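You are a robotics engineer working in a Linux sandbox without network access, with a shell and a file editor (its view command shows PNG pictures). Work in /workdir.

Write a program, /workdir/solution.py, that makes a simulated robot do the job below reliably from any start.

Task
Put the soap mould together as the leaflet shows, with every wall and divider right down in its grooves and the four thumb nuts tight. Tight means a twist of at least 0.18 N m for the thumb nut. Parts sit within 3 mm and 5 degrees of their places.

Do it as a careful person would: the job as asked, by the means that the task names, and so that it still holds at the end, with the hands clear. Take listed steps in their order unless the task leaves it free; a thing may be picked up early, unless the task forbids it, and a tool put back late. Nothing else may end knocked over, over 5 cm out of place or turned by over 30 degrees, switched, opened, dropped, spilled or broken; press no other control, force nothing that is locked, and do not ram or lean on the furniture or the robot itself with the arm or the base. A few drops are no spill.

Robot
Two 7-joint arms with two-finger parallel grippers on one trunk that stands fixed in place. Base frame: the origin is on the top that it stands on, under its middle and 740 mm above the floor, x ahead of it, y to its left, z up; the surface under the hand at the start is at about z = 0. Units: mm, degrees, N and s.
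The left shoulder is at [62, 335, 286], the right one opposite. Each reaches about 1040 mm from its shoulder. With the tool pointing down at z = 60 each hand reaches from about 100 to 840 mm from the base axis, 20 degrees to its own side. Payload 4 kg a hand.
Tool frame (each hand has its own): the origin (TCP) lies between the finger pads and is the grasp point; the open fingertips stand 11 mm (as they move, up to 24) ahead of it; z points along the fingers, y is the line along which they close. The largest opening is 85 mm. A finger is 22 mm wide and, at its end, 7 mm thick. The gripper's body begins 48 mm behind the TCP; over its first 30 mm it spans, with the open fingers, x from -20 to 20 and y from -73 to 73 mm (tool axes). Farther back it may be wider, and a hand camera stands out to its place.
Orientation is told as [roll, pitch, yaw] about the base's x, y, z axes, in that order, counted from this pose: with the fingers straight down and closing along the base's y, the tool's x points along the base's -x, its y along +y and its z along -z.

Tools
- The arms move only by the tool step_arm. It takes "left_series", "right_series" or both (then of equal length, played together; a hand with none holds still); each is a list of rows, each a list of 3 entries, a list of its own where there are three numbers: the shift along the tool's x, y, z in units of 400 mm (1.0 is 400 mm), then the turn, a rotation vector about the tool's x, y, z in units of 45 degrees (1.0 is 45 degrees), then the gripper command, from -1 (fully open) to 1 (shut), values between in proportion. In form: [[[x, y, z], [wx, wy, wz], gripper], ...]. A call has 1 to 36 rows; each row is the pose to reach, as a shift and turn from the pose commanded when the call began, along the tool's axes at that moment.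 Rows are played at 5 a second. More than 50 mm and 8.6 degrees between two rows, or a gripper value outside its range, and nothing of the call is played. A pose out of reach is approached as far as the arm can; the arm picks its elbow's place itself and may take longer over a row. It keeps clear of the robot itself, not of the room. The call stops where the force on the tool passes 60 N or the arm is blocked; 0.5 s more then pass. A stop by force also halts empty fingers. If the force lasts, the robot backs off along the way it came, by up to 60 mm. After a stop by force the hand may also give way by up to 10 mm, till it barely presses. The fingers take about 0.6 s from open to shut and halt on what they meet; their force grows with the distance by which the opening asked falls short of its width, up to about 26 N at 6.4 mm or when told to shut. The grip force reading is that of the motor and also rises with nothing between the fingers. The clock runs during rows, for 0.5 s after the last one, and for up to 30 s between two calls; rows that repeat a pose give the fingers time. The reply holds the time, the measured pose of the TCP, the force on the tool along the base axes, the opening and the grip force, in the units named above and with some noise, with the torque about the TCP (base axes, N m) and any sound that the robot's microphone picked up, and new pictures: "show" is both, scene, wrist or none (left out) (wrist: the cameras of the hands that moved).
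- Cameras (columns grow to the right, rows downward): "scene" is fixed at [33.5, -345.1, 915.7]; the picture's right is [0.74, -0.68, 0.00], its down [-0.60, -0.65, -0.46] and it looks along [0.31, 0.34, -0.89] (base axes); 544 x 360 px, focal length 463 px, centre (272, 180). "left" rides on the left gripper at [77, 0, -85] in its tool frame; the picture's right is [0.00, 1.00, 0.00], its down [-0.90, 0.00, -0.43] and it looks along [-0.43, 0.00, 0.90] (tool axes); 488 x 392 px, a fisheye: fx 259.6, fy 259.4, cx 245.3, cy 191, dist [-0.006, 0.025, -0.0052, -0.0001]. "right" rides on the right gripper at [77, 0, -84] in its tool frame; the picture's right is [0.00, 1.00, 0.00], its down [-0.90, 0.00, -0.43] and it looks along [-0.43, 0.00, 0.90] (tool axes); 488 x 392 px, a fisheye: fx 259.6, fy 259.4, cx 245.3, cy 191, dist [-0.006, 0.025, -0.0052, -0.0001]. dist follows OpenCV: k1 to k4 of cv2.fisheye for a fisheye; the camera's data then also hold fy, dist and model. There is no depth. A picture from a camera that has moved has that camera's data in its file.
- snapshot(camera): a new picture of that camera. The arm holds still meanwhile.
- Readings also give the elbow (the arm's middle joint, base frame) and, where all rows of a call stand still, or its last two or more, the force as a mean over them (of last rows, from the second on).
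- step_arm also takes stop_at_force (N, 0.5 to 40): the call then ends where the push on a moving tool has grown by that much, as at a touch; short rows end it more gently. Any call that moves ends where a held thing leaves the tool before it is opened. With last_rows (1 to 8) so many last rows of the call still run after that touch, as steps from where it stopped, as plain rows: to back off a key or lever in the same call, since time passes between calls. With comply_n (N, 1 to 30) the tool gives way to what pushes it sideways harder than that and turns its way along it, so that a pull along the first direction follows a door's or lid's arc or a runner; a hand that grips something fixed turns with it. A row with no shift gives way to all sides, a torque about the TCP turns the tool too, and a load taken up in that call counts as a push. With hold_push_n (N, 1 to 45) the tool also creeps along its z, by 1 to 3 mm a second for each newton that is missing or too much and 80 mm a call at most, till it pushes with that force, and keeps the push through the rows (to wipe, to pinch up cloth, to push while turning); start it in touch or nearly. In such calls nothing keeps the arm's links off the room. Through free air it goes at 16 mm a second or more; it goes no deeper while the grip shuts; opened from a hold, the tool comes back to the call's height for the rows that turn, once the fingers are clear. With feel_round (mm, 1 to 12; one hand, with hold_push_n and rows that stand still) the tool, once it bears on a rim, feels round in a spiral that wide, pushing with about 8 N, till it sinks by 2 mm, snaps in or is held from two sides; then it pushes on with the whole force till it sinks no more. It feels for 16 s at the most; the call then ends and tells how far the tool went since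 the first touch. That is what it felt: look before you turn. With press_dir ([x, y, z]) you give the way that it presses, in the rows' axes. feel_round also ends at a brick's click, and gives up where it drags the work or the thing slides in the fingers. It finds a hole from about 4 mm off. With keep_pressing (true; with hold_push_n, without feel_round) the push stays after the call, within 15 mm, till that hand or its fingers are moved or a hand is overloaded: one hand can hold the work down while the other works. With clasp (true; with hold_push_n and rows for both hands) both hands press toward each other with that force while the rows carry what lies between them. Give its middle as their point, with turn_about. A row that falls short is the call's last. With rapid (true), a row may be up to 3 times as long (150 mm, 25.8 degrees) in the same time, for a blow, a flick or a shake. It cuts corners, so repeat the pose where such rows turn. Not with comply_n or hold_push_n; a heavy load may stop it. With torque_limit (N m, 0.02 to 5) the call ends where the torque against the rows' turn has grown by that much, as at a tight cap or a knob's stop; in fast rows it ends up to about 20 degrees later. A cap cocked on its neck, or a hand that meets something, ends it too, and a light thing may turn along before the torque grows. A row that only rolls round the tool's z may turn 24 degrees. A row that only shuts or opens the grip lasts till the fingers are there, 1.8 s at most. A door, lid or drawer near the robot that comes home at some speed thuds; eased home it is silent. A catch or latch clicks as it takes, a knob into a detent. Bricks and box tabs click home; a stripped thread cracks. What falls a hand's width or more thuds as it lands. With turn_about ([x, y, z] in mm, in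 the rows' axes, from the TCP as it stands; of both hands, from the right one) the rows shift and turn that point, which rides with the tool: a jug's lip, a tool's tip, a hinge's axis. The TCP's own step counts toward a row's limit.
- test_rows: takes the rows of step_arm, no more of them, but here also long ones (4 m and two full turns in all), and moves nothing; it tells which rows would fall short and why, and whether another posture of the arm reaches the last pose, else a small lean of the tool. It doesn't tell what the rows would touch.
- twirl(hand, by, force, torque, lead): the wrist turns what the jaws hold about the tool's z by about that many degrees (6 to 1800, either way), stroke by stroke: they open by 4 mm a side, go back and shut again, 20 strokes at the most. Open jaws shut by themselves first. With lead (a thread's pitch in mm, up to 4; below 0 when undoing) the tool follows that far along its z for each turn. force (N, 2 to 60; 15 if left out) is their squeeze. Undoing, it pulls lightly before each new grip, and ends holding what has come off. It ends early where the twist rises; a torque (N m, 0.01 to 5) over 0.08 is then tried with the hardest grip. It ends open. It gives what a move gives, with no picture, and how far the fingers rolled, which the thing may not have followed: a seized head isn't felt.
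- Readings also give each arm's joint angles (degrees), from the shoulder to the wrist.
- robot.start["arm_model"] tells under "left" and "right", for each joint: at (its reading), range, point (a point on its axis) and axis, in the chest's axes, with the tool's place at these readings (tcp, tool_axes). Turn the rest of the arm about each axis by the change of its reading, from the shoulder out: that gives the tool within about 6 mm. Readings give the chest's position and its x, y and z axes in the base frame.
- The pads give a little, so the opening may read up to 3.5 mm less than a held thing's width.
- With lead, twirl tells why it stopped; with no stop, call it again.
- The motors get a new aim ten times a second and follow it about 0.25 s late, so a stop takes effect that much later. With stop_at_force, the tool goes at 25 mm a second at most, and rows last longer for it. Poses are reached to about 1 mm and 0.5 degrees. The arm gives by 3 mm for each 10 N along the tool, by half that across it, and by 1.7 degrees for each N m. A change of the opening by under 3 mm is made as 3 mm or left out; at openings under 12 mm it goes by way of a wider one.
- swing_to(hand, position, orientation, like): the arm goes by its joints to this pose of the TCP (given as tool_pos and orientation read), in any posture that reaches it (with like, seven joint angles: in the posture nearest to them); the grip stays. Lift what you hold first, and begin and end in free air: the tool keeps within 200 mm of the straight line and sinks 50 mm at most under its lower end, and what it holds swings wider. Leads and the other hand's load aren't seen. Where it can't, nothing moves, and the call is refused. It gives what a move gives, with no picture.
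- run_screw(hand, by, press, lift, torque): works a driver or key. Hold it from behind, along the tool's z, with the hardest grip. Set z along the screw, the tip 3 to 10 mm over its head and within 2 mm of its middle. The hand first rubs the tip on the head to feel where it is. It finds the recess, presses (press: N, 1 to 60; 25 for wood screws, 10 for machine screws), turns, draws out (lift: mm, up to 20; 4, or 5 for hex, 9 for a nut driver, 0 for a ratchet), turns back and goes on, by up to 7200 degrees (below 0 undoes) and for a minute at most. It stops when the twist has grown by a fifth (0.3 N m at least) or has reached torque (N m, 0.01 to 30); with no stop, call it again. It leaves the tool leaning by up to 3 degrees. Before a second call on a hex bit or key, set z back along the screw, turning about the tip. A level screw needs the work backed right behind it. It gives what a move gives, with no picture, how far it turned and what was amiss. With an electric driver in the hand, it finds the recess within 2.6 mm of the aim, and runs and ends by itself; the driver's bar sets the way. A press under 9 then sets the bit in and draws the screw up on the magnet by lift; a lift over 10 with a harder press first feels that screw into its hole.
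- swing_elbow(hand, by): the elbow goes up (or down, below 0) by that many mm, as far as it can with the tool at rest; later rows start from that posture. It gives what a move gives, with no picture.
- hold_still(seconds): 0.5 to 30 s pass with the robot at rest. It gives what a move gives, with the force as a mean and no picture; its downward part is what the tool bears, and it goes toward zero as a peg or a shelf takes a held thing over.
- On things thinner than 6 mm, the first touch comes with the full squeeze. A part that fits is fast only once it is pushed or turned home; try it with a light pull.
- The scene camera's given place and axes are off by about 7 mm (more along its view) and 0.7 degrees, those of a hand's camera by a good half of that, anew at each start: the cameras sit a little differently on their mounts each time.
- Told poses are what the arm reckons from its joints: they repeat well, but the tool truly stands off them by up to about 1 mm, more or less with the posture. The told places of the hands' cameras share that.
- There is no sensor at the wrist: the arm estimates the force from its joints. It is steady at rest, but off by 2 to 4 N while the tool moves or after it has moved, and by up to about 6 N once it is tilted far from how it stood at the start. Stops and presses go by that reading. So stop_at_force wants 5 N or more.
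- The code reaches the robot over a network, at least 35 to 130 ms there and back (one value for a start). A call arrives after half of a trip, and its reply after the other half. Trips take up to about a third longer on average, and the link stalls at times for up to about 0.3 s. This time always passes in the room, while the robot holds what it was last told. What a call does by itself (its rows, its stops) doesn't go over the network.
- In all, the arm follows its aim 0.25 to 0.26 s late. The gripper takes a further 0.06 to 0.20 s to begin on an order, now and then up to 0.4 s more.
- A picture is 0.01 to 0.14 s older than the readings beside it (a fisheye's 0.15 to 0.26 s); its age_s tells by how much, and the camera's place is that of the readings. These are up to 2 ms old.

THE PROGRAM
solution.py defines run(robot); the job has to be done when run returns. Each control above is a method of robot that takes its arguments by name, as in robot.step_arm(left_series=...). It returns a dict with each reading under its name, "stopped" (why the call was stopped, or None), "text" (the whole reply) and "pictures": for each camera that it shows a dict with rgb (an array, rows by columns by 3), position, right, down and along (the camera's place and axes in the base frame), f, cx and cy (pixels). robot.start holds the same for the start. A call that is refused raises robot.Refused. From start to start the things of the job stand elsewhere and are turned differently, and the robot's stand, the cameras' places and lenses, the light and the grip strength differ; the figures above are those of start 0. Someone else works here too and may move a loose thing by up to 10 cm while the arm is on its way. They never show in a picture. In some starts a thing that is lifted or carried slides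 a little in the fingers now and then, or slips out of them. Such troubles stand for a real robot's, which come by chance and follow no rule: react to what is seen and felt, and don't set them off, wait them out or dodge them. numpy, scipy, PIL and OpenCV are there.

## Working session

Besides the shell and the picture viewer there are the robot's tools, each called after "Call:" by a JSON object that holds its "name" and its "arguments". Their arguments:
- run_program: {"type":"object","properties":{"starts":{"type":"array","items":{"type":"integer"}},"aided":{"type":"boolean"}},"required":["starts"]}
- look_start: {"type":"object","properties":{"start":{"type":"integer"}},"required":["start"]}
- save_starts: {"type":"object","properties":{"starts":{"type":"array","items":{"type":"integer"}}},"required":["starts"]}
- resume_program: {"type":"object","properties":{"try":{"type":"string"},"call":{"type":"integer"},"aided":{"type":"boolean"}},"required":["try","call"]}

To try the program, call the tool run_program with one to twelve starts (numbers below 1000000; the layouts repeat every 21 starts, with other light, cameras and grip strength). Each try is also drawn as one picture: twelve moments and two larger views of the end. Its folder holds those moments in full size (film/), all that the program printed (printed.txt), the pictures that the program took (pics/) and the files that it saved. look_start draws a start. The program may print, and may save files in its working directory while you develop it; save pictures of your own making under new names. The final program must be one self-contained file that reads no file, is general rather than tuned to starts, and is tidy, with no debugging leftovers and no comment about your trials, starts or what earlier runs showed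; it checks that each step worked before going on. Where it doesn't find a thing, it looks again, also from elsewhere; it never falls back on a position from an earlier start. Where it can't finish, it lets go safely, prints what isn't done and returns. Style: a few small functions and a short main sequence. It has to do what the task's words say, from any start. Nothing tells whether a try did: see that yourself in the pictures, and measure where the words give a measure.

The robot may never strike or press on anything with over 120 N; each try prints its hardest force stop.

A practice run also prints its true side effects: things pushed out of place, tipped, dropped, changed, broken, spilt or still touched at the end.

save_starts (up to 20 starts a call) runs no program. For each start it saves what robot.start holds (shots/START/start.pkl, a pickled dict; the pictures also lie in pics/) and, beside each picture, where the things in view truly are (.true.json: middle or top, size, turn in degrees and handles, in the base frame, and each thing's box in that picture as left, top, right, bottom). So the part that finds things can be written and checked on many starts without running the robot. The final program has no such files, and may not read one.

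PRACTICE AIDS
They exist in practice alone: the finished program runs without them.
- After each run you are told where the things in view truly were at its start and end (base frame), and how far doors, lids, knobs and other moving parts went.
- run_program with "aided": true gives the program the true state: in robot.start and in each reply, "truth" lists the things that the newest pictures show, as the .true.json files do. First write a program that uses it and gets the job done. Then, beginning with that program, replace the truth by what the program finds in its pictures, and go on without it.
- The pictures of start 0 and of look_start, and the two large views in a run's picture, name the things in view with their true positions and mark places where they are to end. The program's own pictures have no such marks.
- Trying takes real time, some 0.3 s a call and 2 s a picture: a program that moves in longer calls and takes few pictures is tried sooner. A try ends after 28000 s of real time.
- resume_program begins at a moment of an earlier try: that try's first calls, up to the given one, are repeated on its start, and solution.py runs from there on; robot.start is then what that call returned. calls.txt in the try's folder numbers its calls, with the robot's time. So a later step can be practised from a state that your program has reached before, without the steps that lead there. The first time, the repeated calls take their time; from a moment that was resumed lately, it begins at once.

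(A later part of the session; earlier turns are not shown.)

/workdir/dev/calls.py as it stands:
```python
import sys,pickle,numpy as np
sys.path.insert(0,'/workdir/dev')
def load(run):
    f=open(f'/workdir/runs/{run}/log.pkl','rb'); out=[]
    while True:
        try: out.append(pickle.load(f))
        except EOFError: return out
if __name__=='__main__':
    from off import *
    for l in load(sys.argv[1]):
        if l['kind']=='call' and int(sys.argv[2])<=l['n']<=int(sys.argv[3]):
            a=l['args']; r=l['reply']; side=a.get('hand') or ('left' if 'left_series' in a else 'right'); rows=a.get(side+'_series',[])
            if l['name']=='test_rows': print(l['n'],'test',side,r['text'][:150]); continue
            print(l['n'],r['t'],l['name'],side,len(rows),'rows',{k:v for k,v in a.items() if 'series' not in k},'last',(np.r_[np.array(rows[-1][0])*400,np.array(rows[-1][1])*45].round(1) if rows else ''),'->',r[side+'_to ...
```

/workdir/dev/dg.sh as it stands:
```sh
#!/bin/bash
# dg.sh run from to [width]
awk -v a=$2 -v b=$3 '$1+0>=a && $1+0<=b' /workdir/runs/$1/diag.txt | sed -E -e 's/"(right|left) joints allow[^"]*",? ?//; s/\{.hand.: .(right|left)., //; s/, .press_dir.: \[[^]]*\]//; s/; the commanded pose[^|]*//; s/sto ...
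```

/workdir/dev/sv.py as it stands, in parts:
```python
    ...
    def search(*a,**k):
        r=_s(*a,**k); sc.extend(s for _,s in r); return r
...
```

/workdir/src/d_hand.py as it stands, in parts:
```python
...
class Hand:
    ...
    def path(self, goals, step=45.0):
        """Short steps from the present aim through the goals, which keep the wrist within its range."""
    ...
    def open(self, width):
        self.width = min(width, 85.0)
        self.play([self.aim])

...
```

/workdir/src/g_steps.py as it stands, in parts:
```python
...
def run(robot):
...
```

```bash
cd /workdir && cat > dev/trace.py <<'E'
"""Changes in the true poses of parts over a run."""
import sys; sys.path.insert(0,'/workdir/dev')
import numpy as np
from calls import load
name,kinds=sys.argv[1],sys.argv[2].split(',')
lo,hi=(int(sys.argv[3]),int(sys.argv[4])) if len(sys.argv)>3 else (0,9999)
last={}
for l in load(name):
    if l['kind']!='view' or not lo<=l['n']<=hi: continue
    for t in l['truth']:
        if not any(k in t['name'] for k in kinds): continue
        cur=(*t['centre'],t.get('yaw',0),t.get('tilt',0)); seen=last.setdefault(t['name'],[])
        if t['centre'][2]>110: continue
        if not any(np.abs(np.subtract(cur,s)).max()<1.5 for s in seen):
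            seen.append(cur); print(l['n'],l['tag'],t['name'],np.array(cur).astype(int).tolist())
E
python3 dev/trace.py 015_start1 "long wall" 90 600;  python3 dev/trace.py 015_start0 "long wall" 90 600;  python3 dev/trace.py 015_start7 "long wall" 90 600; dev/dg.sh 015_start1 195 300 190 | grep -v "mould \[" | grep -v "choose_pick\| pick \|misfit$" | head -70
```

```text
91 misfit long wall [481, 139, 46, 90, 0]
91 misfit long wall [339, 139, 46, -90, 0]
222 misfit long wall [485, 140, 47, 90, 9]
222 misfit long wall [337, 140, 46, -90, 5]
235 pick long wall [486, 140, 47, 90, 14]
235 pick long wall [337, 140, 46, -90, 3]
261 misfit long wall [485, 140, 47, 90, 11]
261 misfit long wall [335, 140, 47, -90, 10]
274 pick long wall [334, 140, 47, -90, 13]
290 put long wall [481, 141, 46, 90, 0]
301 misfit long wall [484, 140, 47, 90, 6]
361 misfit long wall [482, 141, 46, 90, 2]
92 misfit long wall [334, 139, 46, -89, 0]
92 misfit long wall [475, 142, 46, 91, 0]
197 misfit long wall [332, 139, 46, -89, 2]
197 misfit long wall [479, 142, 47, 91, 9]
231 misfit long wall [331, 138, 46, -89, 5]
231 misfit long wall [476, 142, 46, 91, 3]
244 pick long wall [480, 142, 47, 91, 13]
92 misfit long wall [333, 141, 46, -90, 0]
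92 misfit long wall [475, 141, 46, 90, 0]
119 misfit long wall [328, 141, 47, -90, 12]
147 misfit long wall [480, 141, 47, 90, 13]
320 misfit long wall [476, 141, 46, 90, 4]
332 pick long wall [327, 141, 47, -90, 14]
 197 355.6 -> refine short divider [195, 197] q 0.85 moved [-0.5 -0.3 0.2 -0. 0.5 -0.1] T[-0.9 0.3 -0.2] dyaw 0 tilt 0
 197 355.6 -> misfit [-0.5 -0.3 0.2 -0. 0.5 -0.1]
 197 355.6 install short divider 2 setbacks 0
 203 364.2 -> refine short divider [201, 203] q 0.93 moved [ 0.2 -0.3 0. 0. -0. -0.4] T[ 0.2 -0.9 -0. ] dyaw 0 tilt 0
 203 364.2 -> relocate [ 453.8 -204.1 30. 179.8 0. ] T[ 0.2 -0.9 -0. ] dyaw 0 tilt 0
 207 370.6 -> grasp width 4.1 off [-0.5 0. -0.3 0. 0.1 0. ]
 210 373.1 put right [ 0. -50. 21. 180. 0.] roll 65
 212 376.1 -> refine short divider [212] q 0.74 moved [-0. 1.2 -0. -0. 0. -0.2] T[ 0.1 -1. 0.1] dyaw 0 tilt 0
 214 378.2 -> refine short divider [214] q 0.80 moved [ 0. -0. -0. -0. 0. -0.] T[ 1. -1.1 -0.1] dyaw 0 tilt 0
 218 389.5 -> work_in 0.3
 218 389.5 let go at [ 0. -50.4 41.3 -179.9 0. ] F [0.3, 0.6, 0.0] w 4.1
 224 395.3 -> refine short divider [222, 224] q 0.84 moved [-1.6 -0.4 8.3 0. 5.2 0.4] T[-3.2 -1.3 -1.3] dyaw -0 tilt 7
 224 395.3 -> misfit [-1.6 -0.4 8.3 0. 5.2 0.4]
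 224 395.3 press_down
 227 402.2 right {'stop_at_force': 12} pos [437.5, 92.2, 95.6] F [-0.1, 0.2, 2.5] w 0.0 | r13 TOUCH
 230 407.5 right {'stop_at_force': 12} pos [381.6, 92.1, 94.6] F [-0.7, 0.2, 0.6] w 0.0 | r11 TOUCH
 231 408.5 -> press_down 2.6
 231 408.5 MISHAP in install the short divider is not right down
 232 409.6 install short divider 2 setbacks 1
 237 414.1 -> refine short divider [235, 237] q 0.90 moved [ 3.5 0.1 -4.1 -1.1 -3.1 0.2] T[-0.1 -1.2 -0.9] dyaw 1 tilt 3
 237 414.1 -> relocate [ 408.1 91.2 51.9 -179.5 2.4] T[-0.1 -1.2 -0.9] dyaw 1 tilt 3 notches 28 other -2
 242 419.4 -> refine short divider [240, 242] q 0.91 moved [ 0.4 -0.1 -0.8 0.3 -0. -0.1] T[ 0.3 -1.3 -0. ] dyaw 1 tilt 3
 242 419.4 -> relocate [ 407.7 91.3 51. -179.6 2.3] T[ 0.3 -1.3 -0. ] dyaw 1 tilt 3 notches 7 other 1
 246 425.9 -> grasp width 4.1 off [-0.4 0. -0.2 0. -0. 0. ]
 249 428.4 put right [ 0. -50. 21. 180. 0.] roll 67
 251 430.3 -> refine short divider [251] q 0.74 moved [ 0. 1.4 -0. -0. 0. -0. ] T[-0.2 -0.5 0.1] dyaw 0 tilt 1
 253 432.3 -> refine short divider [253] q 0.72 moved [-0. -0.1 -0. -0. 0. -0.1] T[ 0.3 -0.2 -0.3] dyaw 0 tilt 1
 257 443.2 -> work_in 0.1
 257 443.2 let go at [ 0.2 -50.1 41.1 180. 0.2] F [0.3, 1.6, 1.9] w 4.1
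 263 449.1 -> refine short divider [261, 263] q 0.73 moved [-0. 0.4 8.5 -0. -6.3 -0.9] T[ 2. 0.4 -1.5] dyaw 0 tilt 7
 263 449.1 -> misfit [-0. 0.4 8.5 -0. -6.3 -0.9]
 263 449.1 press_down
 266 455.7 right {'stop_at_force': 12} pos [384.6, 91.6, 95.7] F [-1.1, 0.6, 1.8] w 0.0 | r14 TOUCH
 270 461.7 -> press_down 2.7
 270 461.7 MISHAP in install the short divider is not right down
 271 463.0 install short divider 2 setbacks 2
 276 467.4 -> refine short divider [274, 276] q 0.85 moved [ 1.4 -0.3 -8.3 0.1 5.7 0.9] T[ 2.3 -1. -0.5] dyaw 0 tilt 0
 276 467.4 -> relocate [407.9 91.1 48. 179.7 0. ] T[ 2.1 -1.1 0. ] dyaw 0 tilt 0 notches 0 other -1
 281 472.4 -> refine short divider [279, 281] q 0.95 moved [ 0.1 -0. 0.8 -0.2 -0. -0. ] T[ 2.2 -1.1 -0.8] dyaw 0 tilt 0
 281 472.4 -> relocate [407.9 91.1 48. 179.7 0. ] T[ 2.1 -1.1 -0. ] dyaw 0 tilt 0 notches 0 other -8
 285 479.1 -> grasp width 4.1 off [ 0.1 0. 0.3 0. -0.1 0. ]
 288 481.6 put right [ 0. 0. 21. 180. 0.] roll 70
 290 483.6 -> refine short divider [290] q 0.66 moved [ 0. 1.3 -0. -0. 0. -0.1] T[ 2.1 -0.7 -0. ] dyaw 0 tilt 0
 292 485.7 -> refine short divider [292] q 0.72 moved [ 0. -0.1 -0. -0. 0. -0.1] T[ 2.3 -0.9 -0.6] dyaw 0 tilt 0
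 296 495.6 right {'stop_at_force': 7} pos [393.3, 142.4, 113.8] F [-2.4, 0.3, -0.8] w 4.1 | r5 TOUCH
 297 500.1 right {'hold_push_n': 8, 'feel_round': 3} pos [393.2, 141.8, 77.3] F [-0.6, 0.0, 1.7] w 4.1 | r3 it sank and bears again, or is held from two sides| ['the right tool went since th
 297 500.1 -> work_in -16.4
 297 500.1 let go at [ -0.1 -1.1 24.3 179.2 1. ] F [-0.6, 0.0, 1.7] w 4.1
```

```bash
cd /workdir && dev/dg.sh 015_start7 104 150 260 | grep -v "mould \[" | grep -v "choose_pick\| pick \|misfit$\|relocate\|install"; python3 dev/calls.py 015_start7 110 118 | cut -c1-200;  python3 dev/trace.py 015_start7 "end wall" 90 150
```

```text
 106 226.1 put left [ 0. 104. 19. 180. 0.] roll -20
 108 230.2 -> refine end wall [108] q 0.79 moved [ 0. 0.1 -0.1 -0. 0. -0.2] T[-0.4 1. 0.5] dyaw -0 tilt 0
 110 232.4 -> refine end wall [110] q 0.81 moved [ 0. -0. -0.1 -0. 0. -0. ] T[-0.7 1.1 -0.1] dyaw -0 tilt 0
 114 245.8 left {'stop_at_force': 7} pos [404.7, 244.6, 73.9] F [1.1, 2.3, -0.6] w 12.0 | r20 TOUCH
 115 253.5 left {'hold_push_n': 8, 'feel_round': 3} pos [404.1, 245.7, 62.7] F [1.9, 1.9, -0.8] w 12.0 | r3 it sank and bears again, or is held from two sides| ['the left tool went since the first touch: [-0.7, 0.9, -10.5]']
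 115 253.5 -> work_in 0.2
 115 253.5 let go at [ 0.5 105.1 19.2 179.7 0.2] F [1.9, 1.9, -0.8] w 12.0
 121 260.5 -> refine end wall [119, 121] q 0.83 moved [-1. -0.2 0.6 0. 0.6 -0.2] T[-0.6 1.1 -0.6] dyaw 0 tilt 0
 121 260.5 -> misfit [-1. -0.2 0.6 0. 0.6 -0.2]
 126 267.8 -> refine end wall [124, 126] q 0.87 moved [ 0.7 -0.2 0. 0. 0. -0. ] T[-1.1 1.1 -0. ] dyaw -0 tilt 0
 130 274.9 -> grasp width 12.0 off [ 0.2 0. 0.2 0. -0. 0. ]
 133 277.8 put left [ 0. -104. 19. 0. 0.] roll -46
 135 280.7 -> refine end wall [135] q 0.60 moved [-0. -0.3 0.8 -0. -0. -0. ] T[-0.5 0.5 -1.2] dyaw 0 tilt 0
 137 282.9 -> refine end wall [137] q 0.65 moved [-0. 0.1 0.3 0. 0. -0.1] T[-1.5 1.4 0.1] dyaw 0 tilt 0
 141 296.1 left {'stop_at_force': 7} pos [406.1, 36.9, 75.8] F [4.9, 1.6, 0.0] w 12.0 | r19 TOUCH
 142 303.0 left {'hold_push_n': 8, 'feel_round': 3} pos [406.8, 36.6, 72.1] F [1.8, 1.7, 0.2] w 12.0 | r3 it sank and bears again, or is held from two sides| ['the left tool went since the first touch: [0.6, -0.1, -2.6]']
 143 310.4 left {'hold_push_n': 8, 'feel_round': 3} pos [406.5, 37.3, 71.1] F [1.3, 2.3, -0.1] w 12.0 | r3 it sank and bears again, or is held from two sides| ['the left tool went since the first touch: [-0.3, 0.5, -0.7]']
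 143 310.4 -> work_in 8.4
 143 310.4 let go at [ 2.1 -104.1 27.4 0.3 1.2] F [1.3, 2.3, -0.1] w 12.0
 149 317.6 -> refine base [147, 149] q 0.50 moved [-0.3 0.1 0. 0. 0. 0.1] T[-1.2 -0. -0. ] dyaw -0 tilt 0
 149 317.6 look_around base [404.4 140.9 27. 0. 0. ]
110 232.4 step_arm left 1 rows {'show': 'wrist'} last [ 0.  0. -0. -0.  0.  0.] -> [404.3, 244.8, 138.1] [-0.2, -0.2, -179.7] w 12.0 F [1.5, 0.8, -2.4] ["left joints allow a turn about the tool's z of
111 233.8 step_arm left 2 rows {} last [-2.1 -0.  -3.5 -0.1  6.  -0.1] -> [401.9, 244.4, 141.5] [0.3, 5.8, -179.6] w 12.0 F [0.2, 0.8, -2.3] ["left joints allow a turn about the tool's z of: [260.0, -
112 237.3 step_arm left 14 rows {'stop_at_force': 7} last [-2.7 -0.1 26.9  0.1  0.  -0. ] -> [401.7, 244.9, 114.0] [0.3, 5.8, -179.6] w 12.0 F [1.7, 1.0, 0.1] ["left joints allow a turn about the tool
113 241.1 step_arm left 16 rows {'stop_at_force': 15} last [ 1.1  0.1  6.4  0.1 -5.9 -0. ] -> [403.6, 244.9, 107.7] [0.1, 0.0, -179.7] w 12.0 F [0.8, 1.2, -1.8] ["left joints allow a turn about the to
114 245.8 step_arm left 26 rows {'stop_at_force': 7} last [ 0.   0.  51.3  0.  -0.  -0. ] -> [404.7, 244.6, 73.9] [0.2, 0.0, -179.7] w 12.0 F [1.1, 2.3, -0.6] ["left joints allow a turn about the tool
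115 253.5 step_arm left 3 rows {'hold_push_n': 8, 'feel_round': 3, 'press_dir': [-0.0, -0.0034906514152237326, 0.9999939076577904]} last [ 0. -0.  0. -0. -0. -0.] -> [404.1, 245.7, 62.7] [-0.2, -0.2, 
116 254.6 step_arm left 1 rows {} last [ 0.  0.  0. -0.  0.  0.] -> [404.2, 245.7, 62.7] [-0.2, -0.2, -179.9] w 24.0 F [2.7, 1.9, -1.0] ["left joints allow a turn about the tool's z of: [260.0, -230.0
117 255.6 step_arm left 2 rows {} last [ -0.2  -0.2 -45.   -0.    0.    0. ] -> [403.6, 245.9, 107.9] [-0.1, -0.1, -179.9] w 24.0 F [-0.1, 2.3, -2.7] ["left joints allow a turn about the tool's z of: 
118 257.3 step_arm left 5 rows {} last [ -0.2  46.  -39.9  -0.2   0.1  -0.3] -> [403.9, 199.5, 147.8] [-0.2, 0.0, -179.4] w 24.0 F [0.1, 1.8, 0.0] ["left joints allow a turn about the tool's z of: [27
92 misfit end wall [297, -149, 34, -180, 0]
92 misfit end wall [453, -148, 34, 0, 0]
119 misfit end wall [404, 246, 46, -180, 0]
147 misfit end wall [406, 37, 55, 1, 2]
```

```bash
cd /workdir && cat dev/puts.py; for s in 0 1 3 4 5 7 13 18 20 34; do echo -n "$s: "; python3 dev/trace.py 015_start$s "long wall" 90 900 | awk -F'[][, ]+' '$NF=="" && $(NF-1)>3 {printf "%s(%s) ", $1, $(NF-1)}'; echo; done
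```

```text
import sys,re,glob
for f in sorted(glob.glob(f'/workdir/runs/{sys.argv[1]}_start*/diag.txt')):
    out=[]; cur=None
    for l in open(f):
        if m:=re.search(r' install (\w)\w* (\w)\w* \d',l): name=(m[1]+m[2]).upper()
        if ' put ' in l and 'MISHAP' not in l: cur=[name+l.split('put ')[1][0]]; out.append(cur)
        if cur is None: continue
        if 'feel_round' in l:
            m=re.search(r'first touch: \[([^\]]*)\]',l); cur.append('F(%s)'%(','.join('%.0f'%float(x) for x in m[1].split(',')) if m else '?'))
        if ' press' in l and 'press_dir' not in l: cur.append('P')
        if m:=re.search(r'-> misfit \[([^\]]*)\]',l): v=[float(x) for x in m[1].split()]; cur.append('z%.1f'%v[2]+('' if max(abs(v[0]),abs(v[1]))<1.5 else '[%.0f,%.0f]'%tuple(v[:2])))
        if 'MISHAP' in l: cur.append('!')
        if ' install ' in l and 'MISHAP' not in l or ' tighten ' in l: cur=None
    print(f.split('/')[3][4:],' | '.join(' '.join(c) for c in out))
0: 197(9) 231(5) 244(13) 
1: 222(9) 222(5) 235(14) 261(11) 261(10) 274(13) 301(6) 
3: 
4: 222(8) 222(8) 249(12) 262(5) 262(14) 293(10) 306(16) 306(17) 327(10) 340(13) 486(5) 
5: 
7: 119(12) 147(13) 320(4) 332(14) 
13: 214(4) 214(10) 227(12) 261(14) 310(12) 
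18: 
20: 231(10) 231(6) 259(9) 287(13) 
34: 146(12) 
```

```bash
cd /workdir && cat > dev/puts.py <<'E'
import sys,re,glob
kinds=sys.argv[2].split(',') if len(sys.argv)>2 else None
for f in sorted(glob.glob(f'/workdir/runs/{sys.argv[1]}_start*/diag.txt')):
    out=[]; cur=None
    for l in open(f):
        if m:=re.search(r' install (\w)\w* (\w)\w* \d',l): name=(m[1]+m[2]).upper()
        if ' put ' in l and 'MISHAP' not in l: cur=[name+l.split('put ')[1][0]]; out.append(cur); zs=[]
        if cur is None: continue
        if 'stop_at_force' in l and (m:=re.search(r'pos \[[^,]*, [^,]*, ([^\]]*)\]',l)): cur.append(['t',float(m[1])])
        if 'feel_round' in l:
            m=re.search(r'first touch: \[([^\]]*)\]',l); cur.append('F(%s)'%(','.join('%.0f'%float(x) for x in m[1].split(',')) if m else '?'))
        if m:=re.search(r'-> work_in (\S+)',l): cur.append('w%.0f'%float(m[1]))
        if m:=re.search(r'-> press_down (\S+)',l): cur.append('P'+m[1])
        if ' straighten' in l: cur.append('S')
        if m:=re.search(r'-> misfit \[([^\]]*)\]',l): v=[float(x) for x in m[1].split()]; cur.append('z%.0f'%v[2]+('' if max(abs(v[0]),abs(v[1]))<1.5 else '[%.0f,%.0f]'%tuple(v[:2])))
        if 'MISHAP' in l: cur.append('!')
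        if ' install ' in l and 'MISHAP' not in l or ' tighten ' in l or ' start_nut ' in l: cur=None
    base={'LW':62.8,'EW':62.8,'LD':60,'SD':74,'CB':89.8,'TN':115}
    print(f.split('/')[3][9:],' | '.join(' '.join(x if isinstance(x,str) else 't%.0f'%(x[1]-base[c[0][:2]]) for x in c) for c in out if not kinds or c[0][:2] in kinds).replace('-0','0'))
E
python3 dev/puts.py 015 LW,EW,LD; python3 dev/puts.py 012 EW; python3 dev/puts.py 015 CB,TN
```

```text
0 LWl t0 w0 z1 | LWl t4 F(-1,1,-1) w3 z0 | EWl t7 F(-1,-1,-6) w0 z0 | EWl t0 w0 z-1 | LDl t11 w0 z1
1 LWl t0 w0 z0 | LWl t0 w0 z0 | EWl t-1 w0 z1 | EWl t0 w0 z1 | LDl t10 w0 z0
13 LWl t0 w0 z1 | LWl t0 w0 z0 | EWl t1 w0 z1 | EWl t0 w0 z0 | LDl t10 w0 z1
18 LWl t-1 w0 z1 | LWl t3 F(2,0,-6) w-4 z0 | EWl t6 F(1,0,-6) w0 z2 | EWl t0 w0 z1 | LDl t10 w0 z0
20 LWl t0 w0 z1 | LWl t0 w0 z1 | EWl t6 F(-1,0,-6) w0 z2 t32 P0.3 | EWl t6 F(-1,-1,0) w0 z1[2,0] | LDl t11 w0 z2
3 LWl t0 w0 z1 | LWl t-1 w0 z0 | EWl t5 F(2,1,0) w4 z0 | EWl t7 F(1,1,-6) w0 z1[-2,0] | LDl t10 w0 z0
34 LWl t6 F(-2,-1,-6) w0 z0 | LWl t0 w0 z0 | EWl t6 F(2,0,-6) w-1 z2 | EWl t13 F(0,-1,-12) w0 z1 | LDl t47 F(-2,0,-36) w0 z1
4 LWl t0 w0 z1 | LWl t-1 w0 z0 | EWl t0 w0 z1 | EWl t0 w0 z-1 | LDl t11 w0 z1
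5 LWl t11 t4 F(0,0,0) w4 z1 | LWl t0 w0 z0 | EWl t5 F(-1,2,0) w0 ! | EWl t3 F(0,1,0) w3 z1 | EWl t54 t12 F(-1,0,0) w12 z-1 | LDl t10 w0 z0
7 LWl t6 F(-1,0,-6) w0 z1 | LWl t0 w0 z0 | EWl t11 F(-1,1,-10) w0 z1 | EWl t13 F(1,0,-3) F(0,0,-1) w8 ! | EWl t6 F(-1,2,-6) w0 z1 | LDl t10 w0 z1
0 EWr t50 F(0,4,0) ! | EWr t50 F(0,-1,-23) !
1 
13 EWl t0 z1 | EWl t5 z1
16 
2 EWl t6 F(-3,1,-1) z1 | EWl t0 F(-1,-1,0) z1
3 EWl t49 F(-1,0,-42) z8 t38 z8 t37 z8 ! | EWl t15 F(1,0,-6) z0
7 EWl t6 F(1,1,-6) z1 | EWl t6 F(0,1,-6) z0
9 EWl t0 z2 | EWl t0 z1
0 
1 CBr t31 F(0,-3,-25) w0 z0 | CBr t31 F(-1,0,-13) F(2,-3,-12) w1 z0 | TNr t8 F(0,-3,-8) w0 z1 z0 !
13 CBr t31 F(1,-2,-26) w0 z-2 | CBr t5 w0 z0 | TNr t8 F(-1,-2,-8) F(0,0,-1) w2 z1 z0 ! | TNr t-1 w0 z0 z0 z-5 | TNr t0 F(-1,-2,-1) w2 z0 z0 z-5 | TNl t-1 w1 z1 z0 z-5
18 CBl t27 F(-1,-2,-1) w-1 z1[1,2] | CBl t6 w0 z0 | TNl t3 w1 z2 z1 z-4
20 
3 CBl t6 w0 z0 | CBl t6 w0 z0 | TNl t-1 w0 z0 z0 z-5
34 CBr t5 w0 z1 | CBr t5 w-1 z1 | TNr t6 F(0,0,0) w-2 z1 z2 ! | TNr t-1 w0 z0 z1 !
4 CBl t5 w0 z0 | CBr t35 F(0,2,-26) w0 z1 | TNr t9 F(0,3,-8) w1 z2 z1 z-3 ! | TNr t-2 w0 z1 z0 z-4 | TNr t8 F(-2,-1,-8) w-3 z0 z0 !
5 CBr t5 w0 z1 | CBr t6 w0 z0 | TNr t9 F(0,-2,-8) F(-1,0,-2) F(0,0,0) w1 z0 z0 !
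7 CBr t31 F(-2,-3,-25) w1 z2 t18 P0.5 | CBr t30 F(0,-1,-24) w1 !
```

```bash
cd /workdir && ls && wc -l src/*.py && cat src/a_geometry.py src/b_shapes.py
```

```text
dev
pics
runs
shots
solution.py
src
start0
v
   76 src/a_geometry.py
  189 src/b_shapes.py
  305 src/c_vision.py
  123 src/d_hand.py
  173 src/e_bench.py
  138 src/f_plan.py
  289 src/g_steps.py
 1293 total
"""Assembles the soap mould: walls, dividers, clamp bars and thumb nuts, in the leaflet's order.

Lengths are in mm and angles in degrees. A pose is a 4 x 4 matrix in the robot's base frame.
"""
from contextlib import suppress
from functools import cached_property
from itertools import product

import cv2
import numpy as np
from numpy.linalg import inv, norm
from scipy.spatial.transform import Rotation

BOARD_Z, RIM_Z, ROD_Z = 9.0, 27.0, 97.0
CARRY_Z, HOVER, WRIST, ROOM = 175.0, 60.0, 309.5, 12.0
DOWN = np.diag([-1.0, 1.0, -1.0, 1.0])
RANDOM = np.random.default_rng(0)


# ---------------------------------------------------------------- poses

def twist(d):
    """The pose (or poses) given by a shift and a rotation vector."""
    d = np.asarray(d, float)
    T = np.tile(np.eye(4), d.shape[:-1] + (1, 1))
    T[..., :3, :3] = Rotation.from_rotvec(d[..., 3:].reshape(-1, 3), degrees=True).as_matrix().reshape(T[..., :3, :3].shape)
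    T[..., :3, 3] = d[..., :3]
    return T


def untwist(T):
    return np.r_[T[:3, 3], Rotation.from_matrix(T[:3, :3]).as_rotvec(degrees=True)]


def at(x=0.0, y=0.0, z=0.0, yaw=0.0):
    return twist([x, y, z, 0, 0, yaw])


def turned(x=0.0, y=0.0, z=0.0):
    return twist([0, 0, 0, x, y, z])


def apply(T, points):
    return np.asarray(points) @ T[..., :3, :3].swapaxes(-1, -2) + (T[:3, 3] if T.ndim == 2 else T[:, None, :3, 3])


def heading(T):
    """The turn about the vertical that is left once the tilt is taken out."""
    return np.degrees(np.arctan2(T[..., 1, 0] - T[..., 0, 1], T[..., 0, 0] + T[..., 1, 1]))


def tilt(T):
    return np.degrees(np.arccos(np.clip(T[..., 2, 2], -1, 1)))


def distance(A, B):
    return norm(A[..., :3, 3] - B[..., :3, 3], axis=-1)


def lean(T):
    """The rotation vector that tilts a tool from straight down to its pose."""
    axis = np.cross([0, 0, -1], T[:3, 2])
    return axis / (norm(axis) + 1e-12) * tilt(T @ DOWN)


def raised(T, height):
    T = T.copy()
    T[..., 2, 3] = np.maximum(T[..., 2, 3], height)
    return T


def combined(first, second):
    """Every pose of the first kind followed by every pose of the second, as a table."""
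    return np.asarray(first)[:, None] @ np.asarray(second)


# ---------------------------------------------------------------- what the parts look like

# Lowest and highest log(red / green), log(green / blue) and log(green), taken relative to the board.
COLOURS = np.array([
    [(0.05, -0.02, 0.3), (0.26, 0.19, 1.6)],     # white liner
    [(0.22, 0.26, -1.0), (0.42, 0.58, 1.1)],     # pale wood
    [(0.42, 0.40, -1.2), (0.68, 0.78, 0.4)],     # orange wood
    [(0.20, 0.08, -2.0), (0.60, 0.45, -0.05)],   # dark wood
    [(-0.50, 0.00, -1.6), (-0.12, 0.22, 0.8)],   # green
    [(0.28, -0.12, -1.3), (0.70, 0.08, 0.8)],    # pink
    [(0.10, 0.75, -1.2), (0.65, 1.80, 1.0)],     # brass
    [(-0.08, -0.08, -1.0), (0.06, 0.08, 0.7)],   # blue board
    [(0.00, -0.08, 0.5), (0.35, 0.80, 2.0)],     # brass that mirrors the light
])
WHITE, PALE, ORANGE, DARK, GREEN, PINK, BRASS, BLUE, SHINE = range(len(COLOURS))


class Shape:
    """Solid boxes, and points along the edges, each with the step to the next and its two faces (normal times width)."""

    def __init__(self, name, size=(0, 0, 0), colour=WHITE, boxes=()):
        self.name, self.size, self.colour = name, np.array(size, float), colour
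        self.boxes = np.array(boxes, float).reshape(-1, 2, 3)
        self.edges, self.colours = np.zeros((0, 4, 3)), np.zeros(0, int)
        self.twins = np.array([at(yaw=0), at(yaw=180)])  # turns that leave it the same

    def add_edge(self, a, b, face, other, colour=None):
        a, b = np.array(a, float), np.array(b, float)
        length = norm(b - a)
        n = max(1, round(length / (5.0 if length > 30 else 1.5)))
        edges = [(a + (b - a) * (i + 1) / (n + 1), (b - a) / n, face, other) for i in range(n)]
        self.edges = np.r_[self.edges, edges]
        self.colours = np.r_[self.colours, [self.colour if colour is None else colour] * n]

    def add_prism(self, corners, heights, width, colour=None, upright=True):
        """The edges round corners that run anticlockwise (clockwise for a hole), at the top and the bottom."""
        corners = np.array(corners, float)
        sides = np.roll(corners, -1, 0) - corners
        faces = np.c_[sides[:, 1], -sides[:, 0], np.zeros(len(sides))]
        for i, (a, side, face) in enumerate(zip(corners, sides, faces)):
            for z, up in zip(heights, (1, -1)):
                self.add_edge([*a, z], [*(a + side), z], [0, 0, up * width], face / norm(face) * max(1.0, np.ptp(heights)), colour)
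            if upright and np.cross(faces[i - 1], face)[2] > 0:
                self.add_edge([*a, heights[0]], [*a, heights[1]], face, faces[i - 1], colour)

    def lowest(self, poses):
        """The height of the lowest point at each pose."""
        up = poses[..., 2, :3]
        return poses[..., 2, 3] + (up @ self.boxes.mean(1).T - abs(up) @ np.ptp(self.boxes, axis=1).T / 2).min(-1)

    def placed(self, T):
        """The boxes and edges in other axes, turned by right angles."""
        edges = self.edges @ T[:3, :3].T
        edges[:, 0] += T[:3, 3]
        return np.sort(apply(T, self.boxes), axis=1), edges

    def take_in(self, other, slot):
        boxes, edges = other.placed(slot)
        top = edges[:, 0, 2] > boxes[:, 1, 2].max() - 2
        self.boxes, self.edges = np.r_[self.boxes, boxes], np.r_[self.edges, edges[top]]
        self.colours = np.r_[self.colours, other.colours[top]]


def rectangle(a, b):
    return [(-a, -b), (a, -b), (a, b), (-a, b)]


def circle(x, radius, n):
    return [(x + radius * np.cos(a), radius * np.sin(a)) for a in np.arange(n) / abs(n) * 2 * np.pi]


def plate(name, size, colour, notches, depth, facing=0):
    """A plate with notches (place, width) in its +y face or, facing 90 or -90, in its top or bottom."""
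    a, b, c = np.abs(apply(turned(x=facing), size)) / 2
    cuts = [-a, *[x + side * width / 2 for x, width in notches for side in (-1, 1)], a]
    teeth = list(zip(cuts[::2], cuts[1::2]))
    shape = Shape(name, size, colour, [((-a, -b, -c), (a, b - depth, c))] + [((x0, b - depth - 1, -c), (x1, b, c)) for x0, x1 in teeth])
    outline = [p for x0, x1 in teeth[::-1] for p in ((x1, b - depth), (x1, b), (x0, b), (x0, b - depth))]
    shape.add_prism([(-a, -b), (a, -b)] + outline[1:-1], (c, -c), 2 * b)
    shape.boxes, shape.edges = shape.placed(turned(x=facing))
    shape.twins = shape.twins[:2 if facing else 1]
    point, along = shape.edges[:, 0], shape.edges[:, 1]
    point[(point[:, 2] > size[2] / 2 - 0.1) & (abs(along[:, 1]) > 0.1) & (abs(point[:, 0]) < a - 1), 2] -= 1.5  # chamfers
    return shape


def clamp_bar():
    shape = Shape("clamp bar", (216, 24, 12), DARK, [((-108, -12, -6), (108, 12, 6))])
    shape.add_prism(rectangle(108, 12), (6, -6), 24)
    for x in (-94, 94):
        shape.add_prism(circle(x, 4.0, 16)[::-1], (6, -6), 8, upright=False)
    return shape


def thumb_nut():
    head = [((-x, -y, -3), (x, y, 8)) for x, y in ((9.6, 9.6), (12.6, 5.2), (5.2, 12.6))]
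    shape = Shape("thumb nut", (28, 28, 16), BRASS, head + [((-5.3, -5.3, -8), (5.3, 5.3, -2))])
    shape.add_prism(circle(0, 7.5, 16), (-8,), -15, upright=False)
    shape.edges[:, 3] = 4 * shape.edges[:, 3] - (0, 0, 5)  # from above, the head hides the collar
    shape.add_prism(circle(0, 13.8, 32), (8, -3), 28, upright=False)
    shape.add_prism(circle(0, 2.8, 10)[::-1], (8,), 10, upright=False)
    shape.edges[-10:, 3] = shape.edges[-10:, 2]
    shape.twins = np.array([at(yaw=yaw) for yaw in range(0, 360, 15)])
    return shape


RODS = [(94, 104), (94, -104), (-94, 104), (-94, -104)]


def mould_base():
    """The origin is the middle of the liner, level with the rim."""
    rods = [((x - 3, y - 3, 0), (x + 3, y + 3, ROD_Z - RIM_Z)) for x, y in RODS]
    rims = [np.sort(side * np.array(box), 0) for box in (((79, -135, -7), (110, 135, 0)), ((-63, 111, -7), (63, 135, 0))) for side in ([1, 1, 1], [-1, -1, 1])]
    shape = Shape("base", (220, 270, 0), WHITE, [((-110, -135, BOARD_Z - RIM_Z), (110, 135, -6)), ((-63, -97, -7), (63, 97, 0)), *rims, *rods])
    shape.add_prism(rectangle(63.4, 97.4), (0,), 100, upright=False)
    shape.add_prism(rectangle(110, 135), (0,), 30, PALE, upright=False)
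    return shape


def stand(shape):
    """What a divider or a bar rests in at first, in that part's axes."""
    x, z = shape.size[0] / 4 + 3, -shape.size[2] / 2
    return Shape("stand", boxes=[((-x, -27, z - 10), (x, 27, z - 1))] if shape is BAR else [((-x, y, z), (x, y + 8, z + 12)) for y in (-11, 3)])


def fingertips(opening):
    """How far the fingertips stand ahead of the tool's origin."""
    return 24 - 13 * (max(opening, 0) / 85) ** 2.4


def gripper(opening, room=0.0):
    """The hand in the tool's axes, with the room that its fingers need to open further."""
    tip, inner, y = fingertips(opening), max(opening, 0) / 2, (max(opening, 0) + room) / 2
    finger = np.array([((-11, inner, tip - 7), (11, y + 7, tip)), ((-11, inner, tip - 41), (11, y + 13, tip - 6)),
                       ((-14, inner, tip - 53), (14, y + 30, tip - 40)), ((-20, min(inner, 10 + inner / 3), -55), (20, min(73, y + 42), tip - 52))])
    body = [((-20, -73, -100), (20, 73, -50)), ((-40, -40, -160), (40, 40, -99)), ((-48, -48, -350), (48, 48, -159)), ((40, -15, -125), (100, 15, -78))]
    return Shape("hand", boxes=[*finger, *np.sort(finger * [1, -1, 1], axis=1), *body])


def clearance(boxes, poses, solids):
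    """For each pose of the boxes, a lower bound of their distance from the solids; below zero where they overlap."""
    gaps = np.full(len(poses), np.inf)
    middle, half = boxes.mean(1), np.ptp(boxes, axis=1) / 2
    for shape, T in solids if len(poses) else ():
        local = inv(T) @ poses
        own, other = local[:, :3, :3].swapaxes(1, 2), np.broadcast_to(np.eye(3), (len(poses), 3, 3))
        axes = np.concatenate([own, other, np.cross(own[:, :, None], other[:, None]).reshape(-1, 9, 3)], 1)
        length = norm(axes, axis=2, keepdims=True)
        axes = np.where(length > 0.05, axes / (length + 1e-9), [0, 0, 1]).swapaxes(1, 2)
        places, reaches = apply(local, middle) @ axes, half @ abs(own @ axes)
        for low, high in shape.boxes:
            apart = abs(places - ((low + high) / 2 @ axes)[:, None]) - reaches - ((high - low) / 2 @ abs(axes))[:, None]
            gaps = np.minimum(gaps, apart.max(2).min(1))
    return gaps


LONG_WALL = plate("long wall", (246, 14, 50), PALE, [(-104, 12.8), (-50, 4.8), (0, 4.8), (50, 4.8), (104, 12.8)], 4)
END_WALL = plate("end wall", (135, 12, 50), ORANGE, [(0, 4.8)], 4)
LONG_DIVIDER = plate("long divider", (203, 4, 42), GREEN, [(-50, 4.8), (0, 4.8), (50, 4.8)], 21, 90)
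SHORT_DIVIDER = plate("short divider", (135, 4, 42), PINK, [(0, 4.8)], 21, -90)
BAR, NUT = clamp_bar(), thumb_nut()
WALLS, DIVIDERS = (LONG_WALL, END_WALL), (LONG_DIVIDER, SHORT_DIVIDER)


class Thing:
    """A shape and where it is. A fallen thing may lie any way up. One that has been put in the mould has a seat."""

    def __init__(self, shape, pose, fallen=False):
        self.shape, self.pose, self.fallen, self.lost, self.seat = shape, pose, fallen, False, None

    def __iter__(self):
        return iter((self.shape, self.pose))


TABLE = Thing(Shape("table", boxes=[((-1000, -1500, -100), (1500, 1500, 0))]), np.eye(4))

# The leaflet's steps: which parts go where, in the base's axes.
STEPS = [
    (LONG_WALL, [at(71, 0, 19, 90), at(-71, 0, 19, -90)]),
    (END_WALL, [at(0, 104, 19, 180), at(0, -104, 19)]),
    (LONG_DIVIDER, [at(0, 0, 21, 90)]),
    (SHORT_DIVIDER, [at(0, y, 21) for y in (-50, 0, 50)]),
    (BAR, [at(0, y, 50) for y in (-104, 104)]),
    (NUT, [at(x, y, 70) for x, y in RODS]),
]
# How far above its slot a part begins to go in, and where it is let go because the fingers can follow no further.
ENTRY = {LONG_WALL: 6, END_WALL: 50, LONG_DIVIDER: 44, SHORT_DIVIDER: 44, BAR: 26, NUT: 8}
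LET_GO = {SHORT_DIVIDER: 20}
THREAD, PITCH, TORQUE = 6.0, 1.0, 0.3
```

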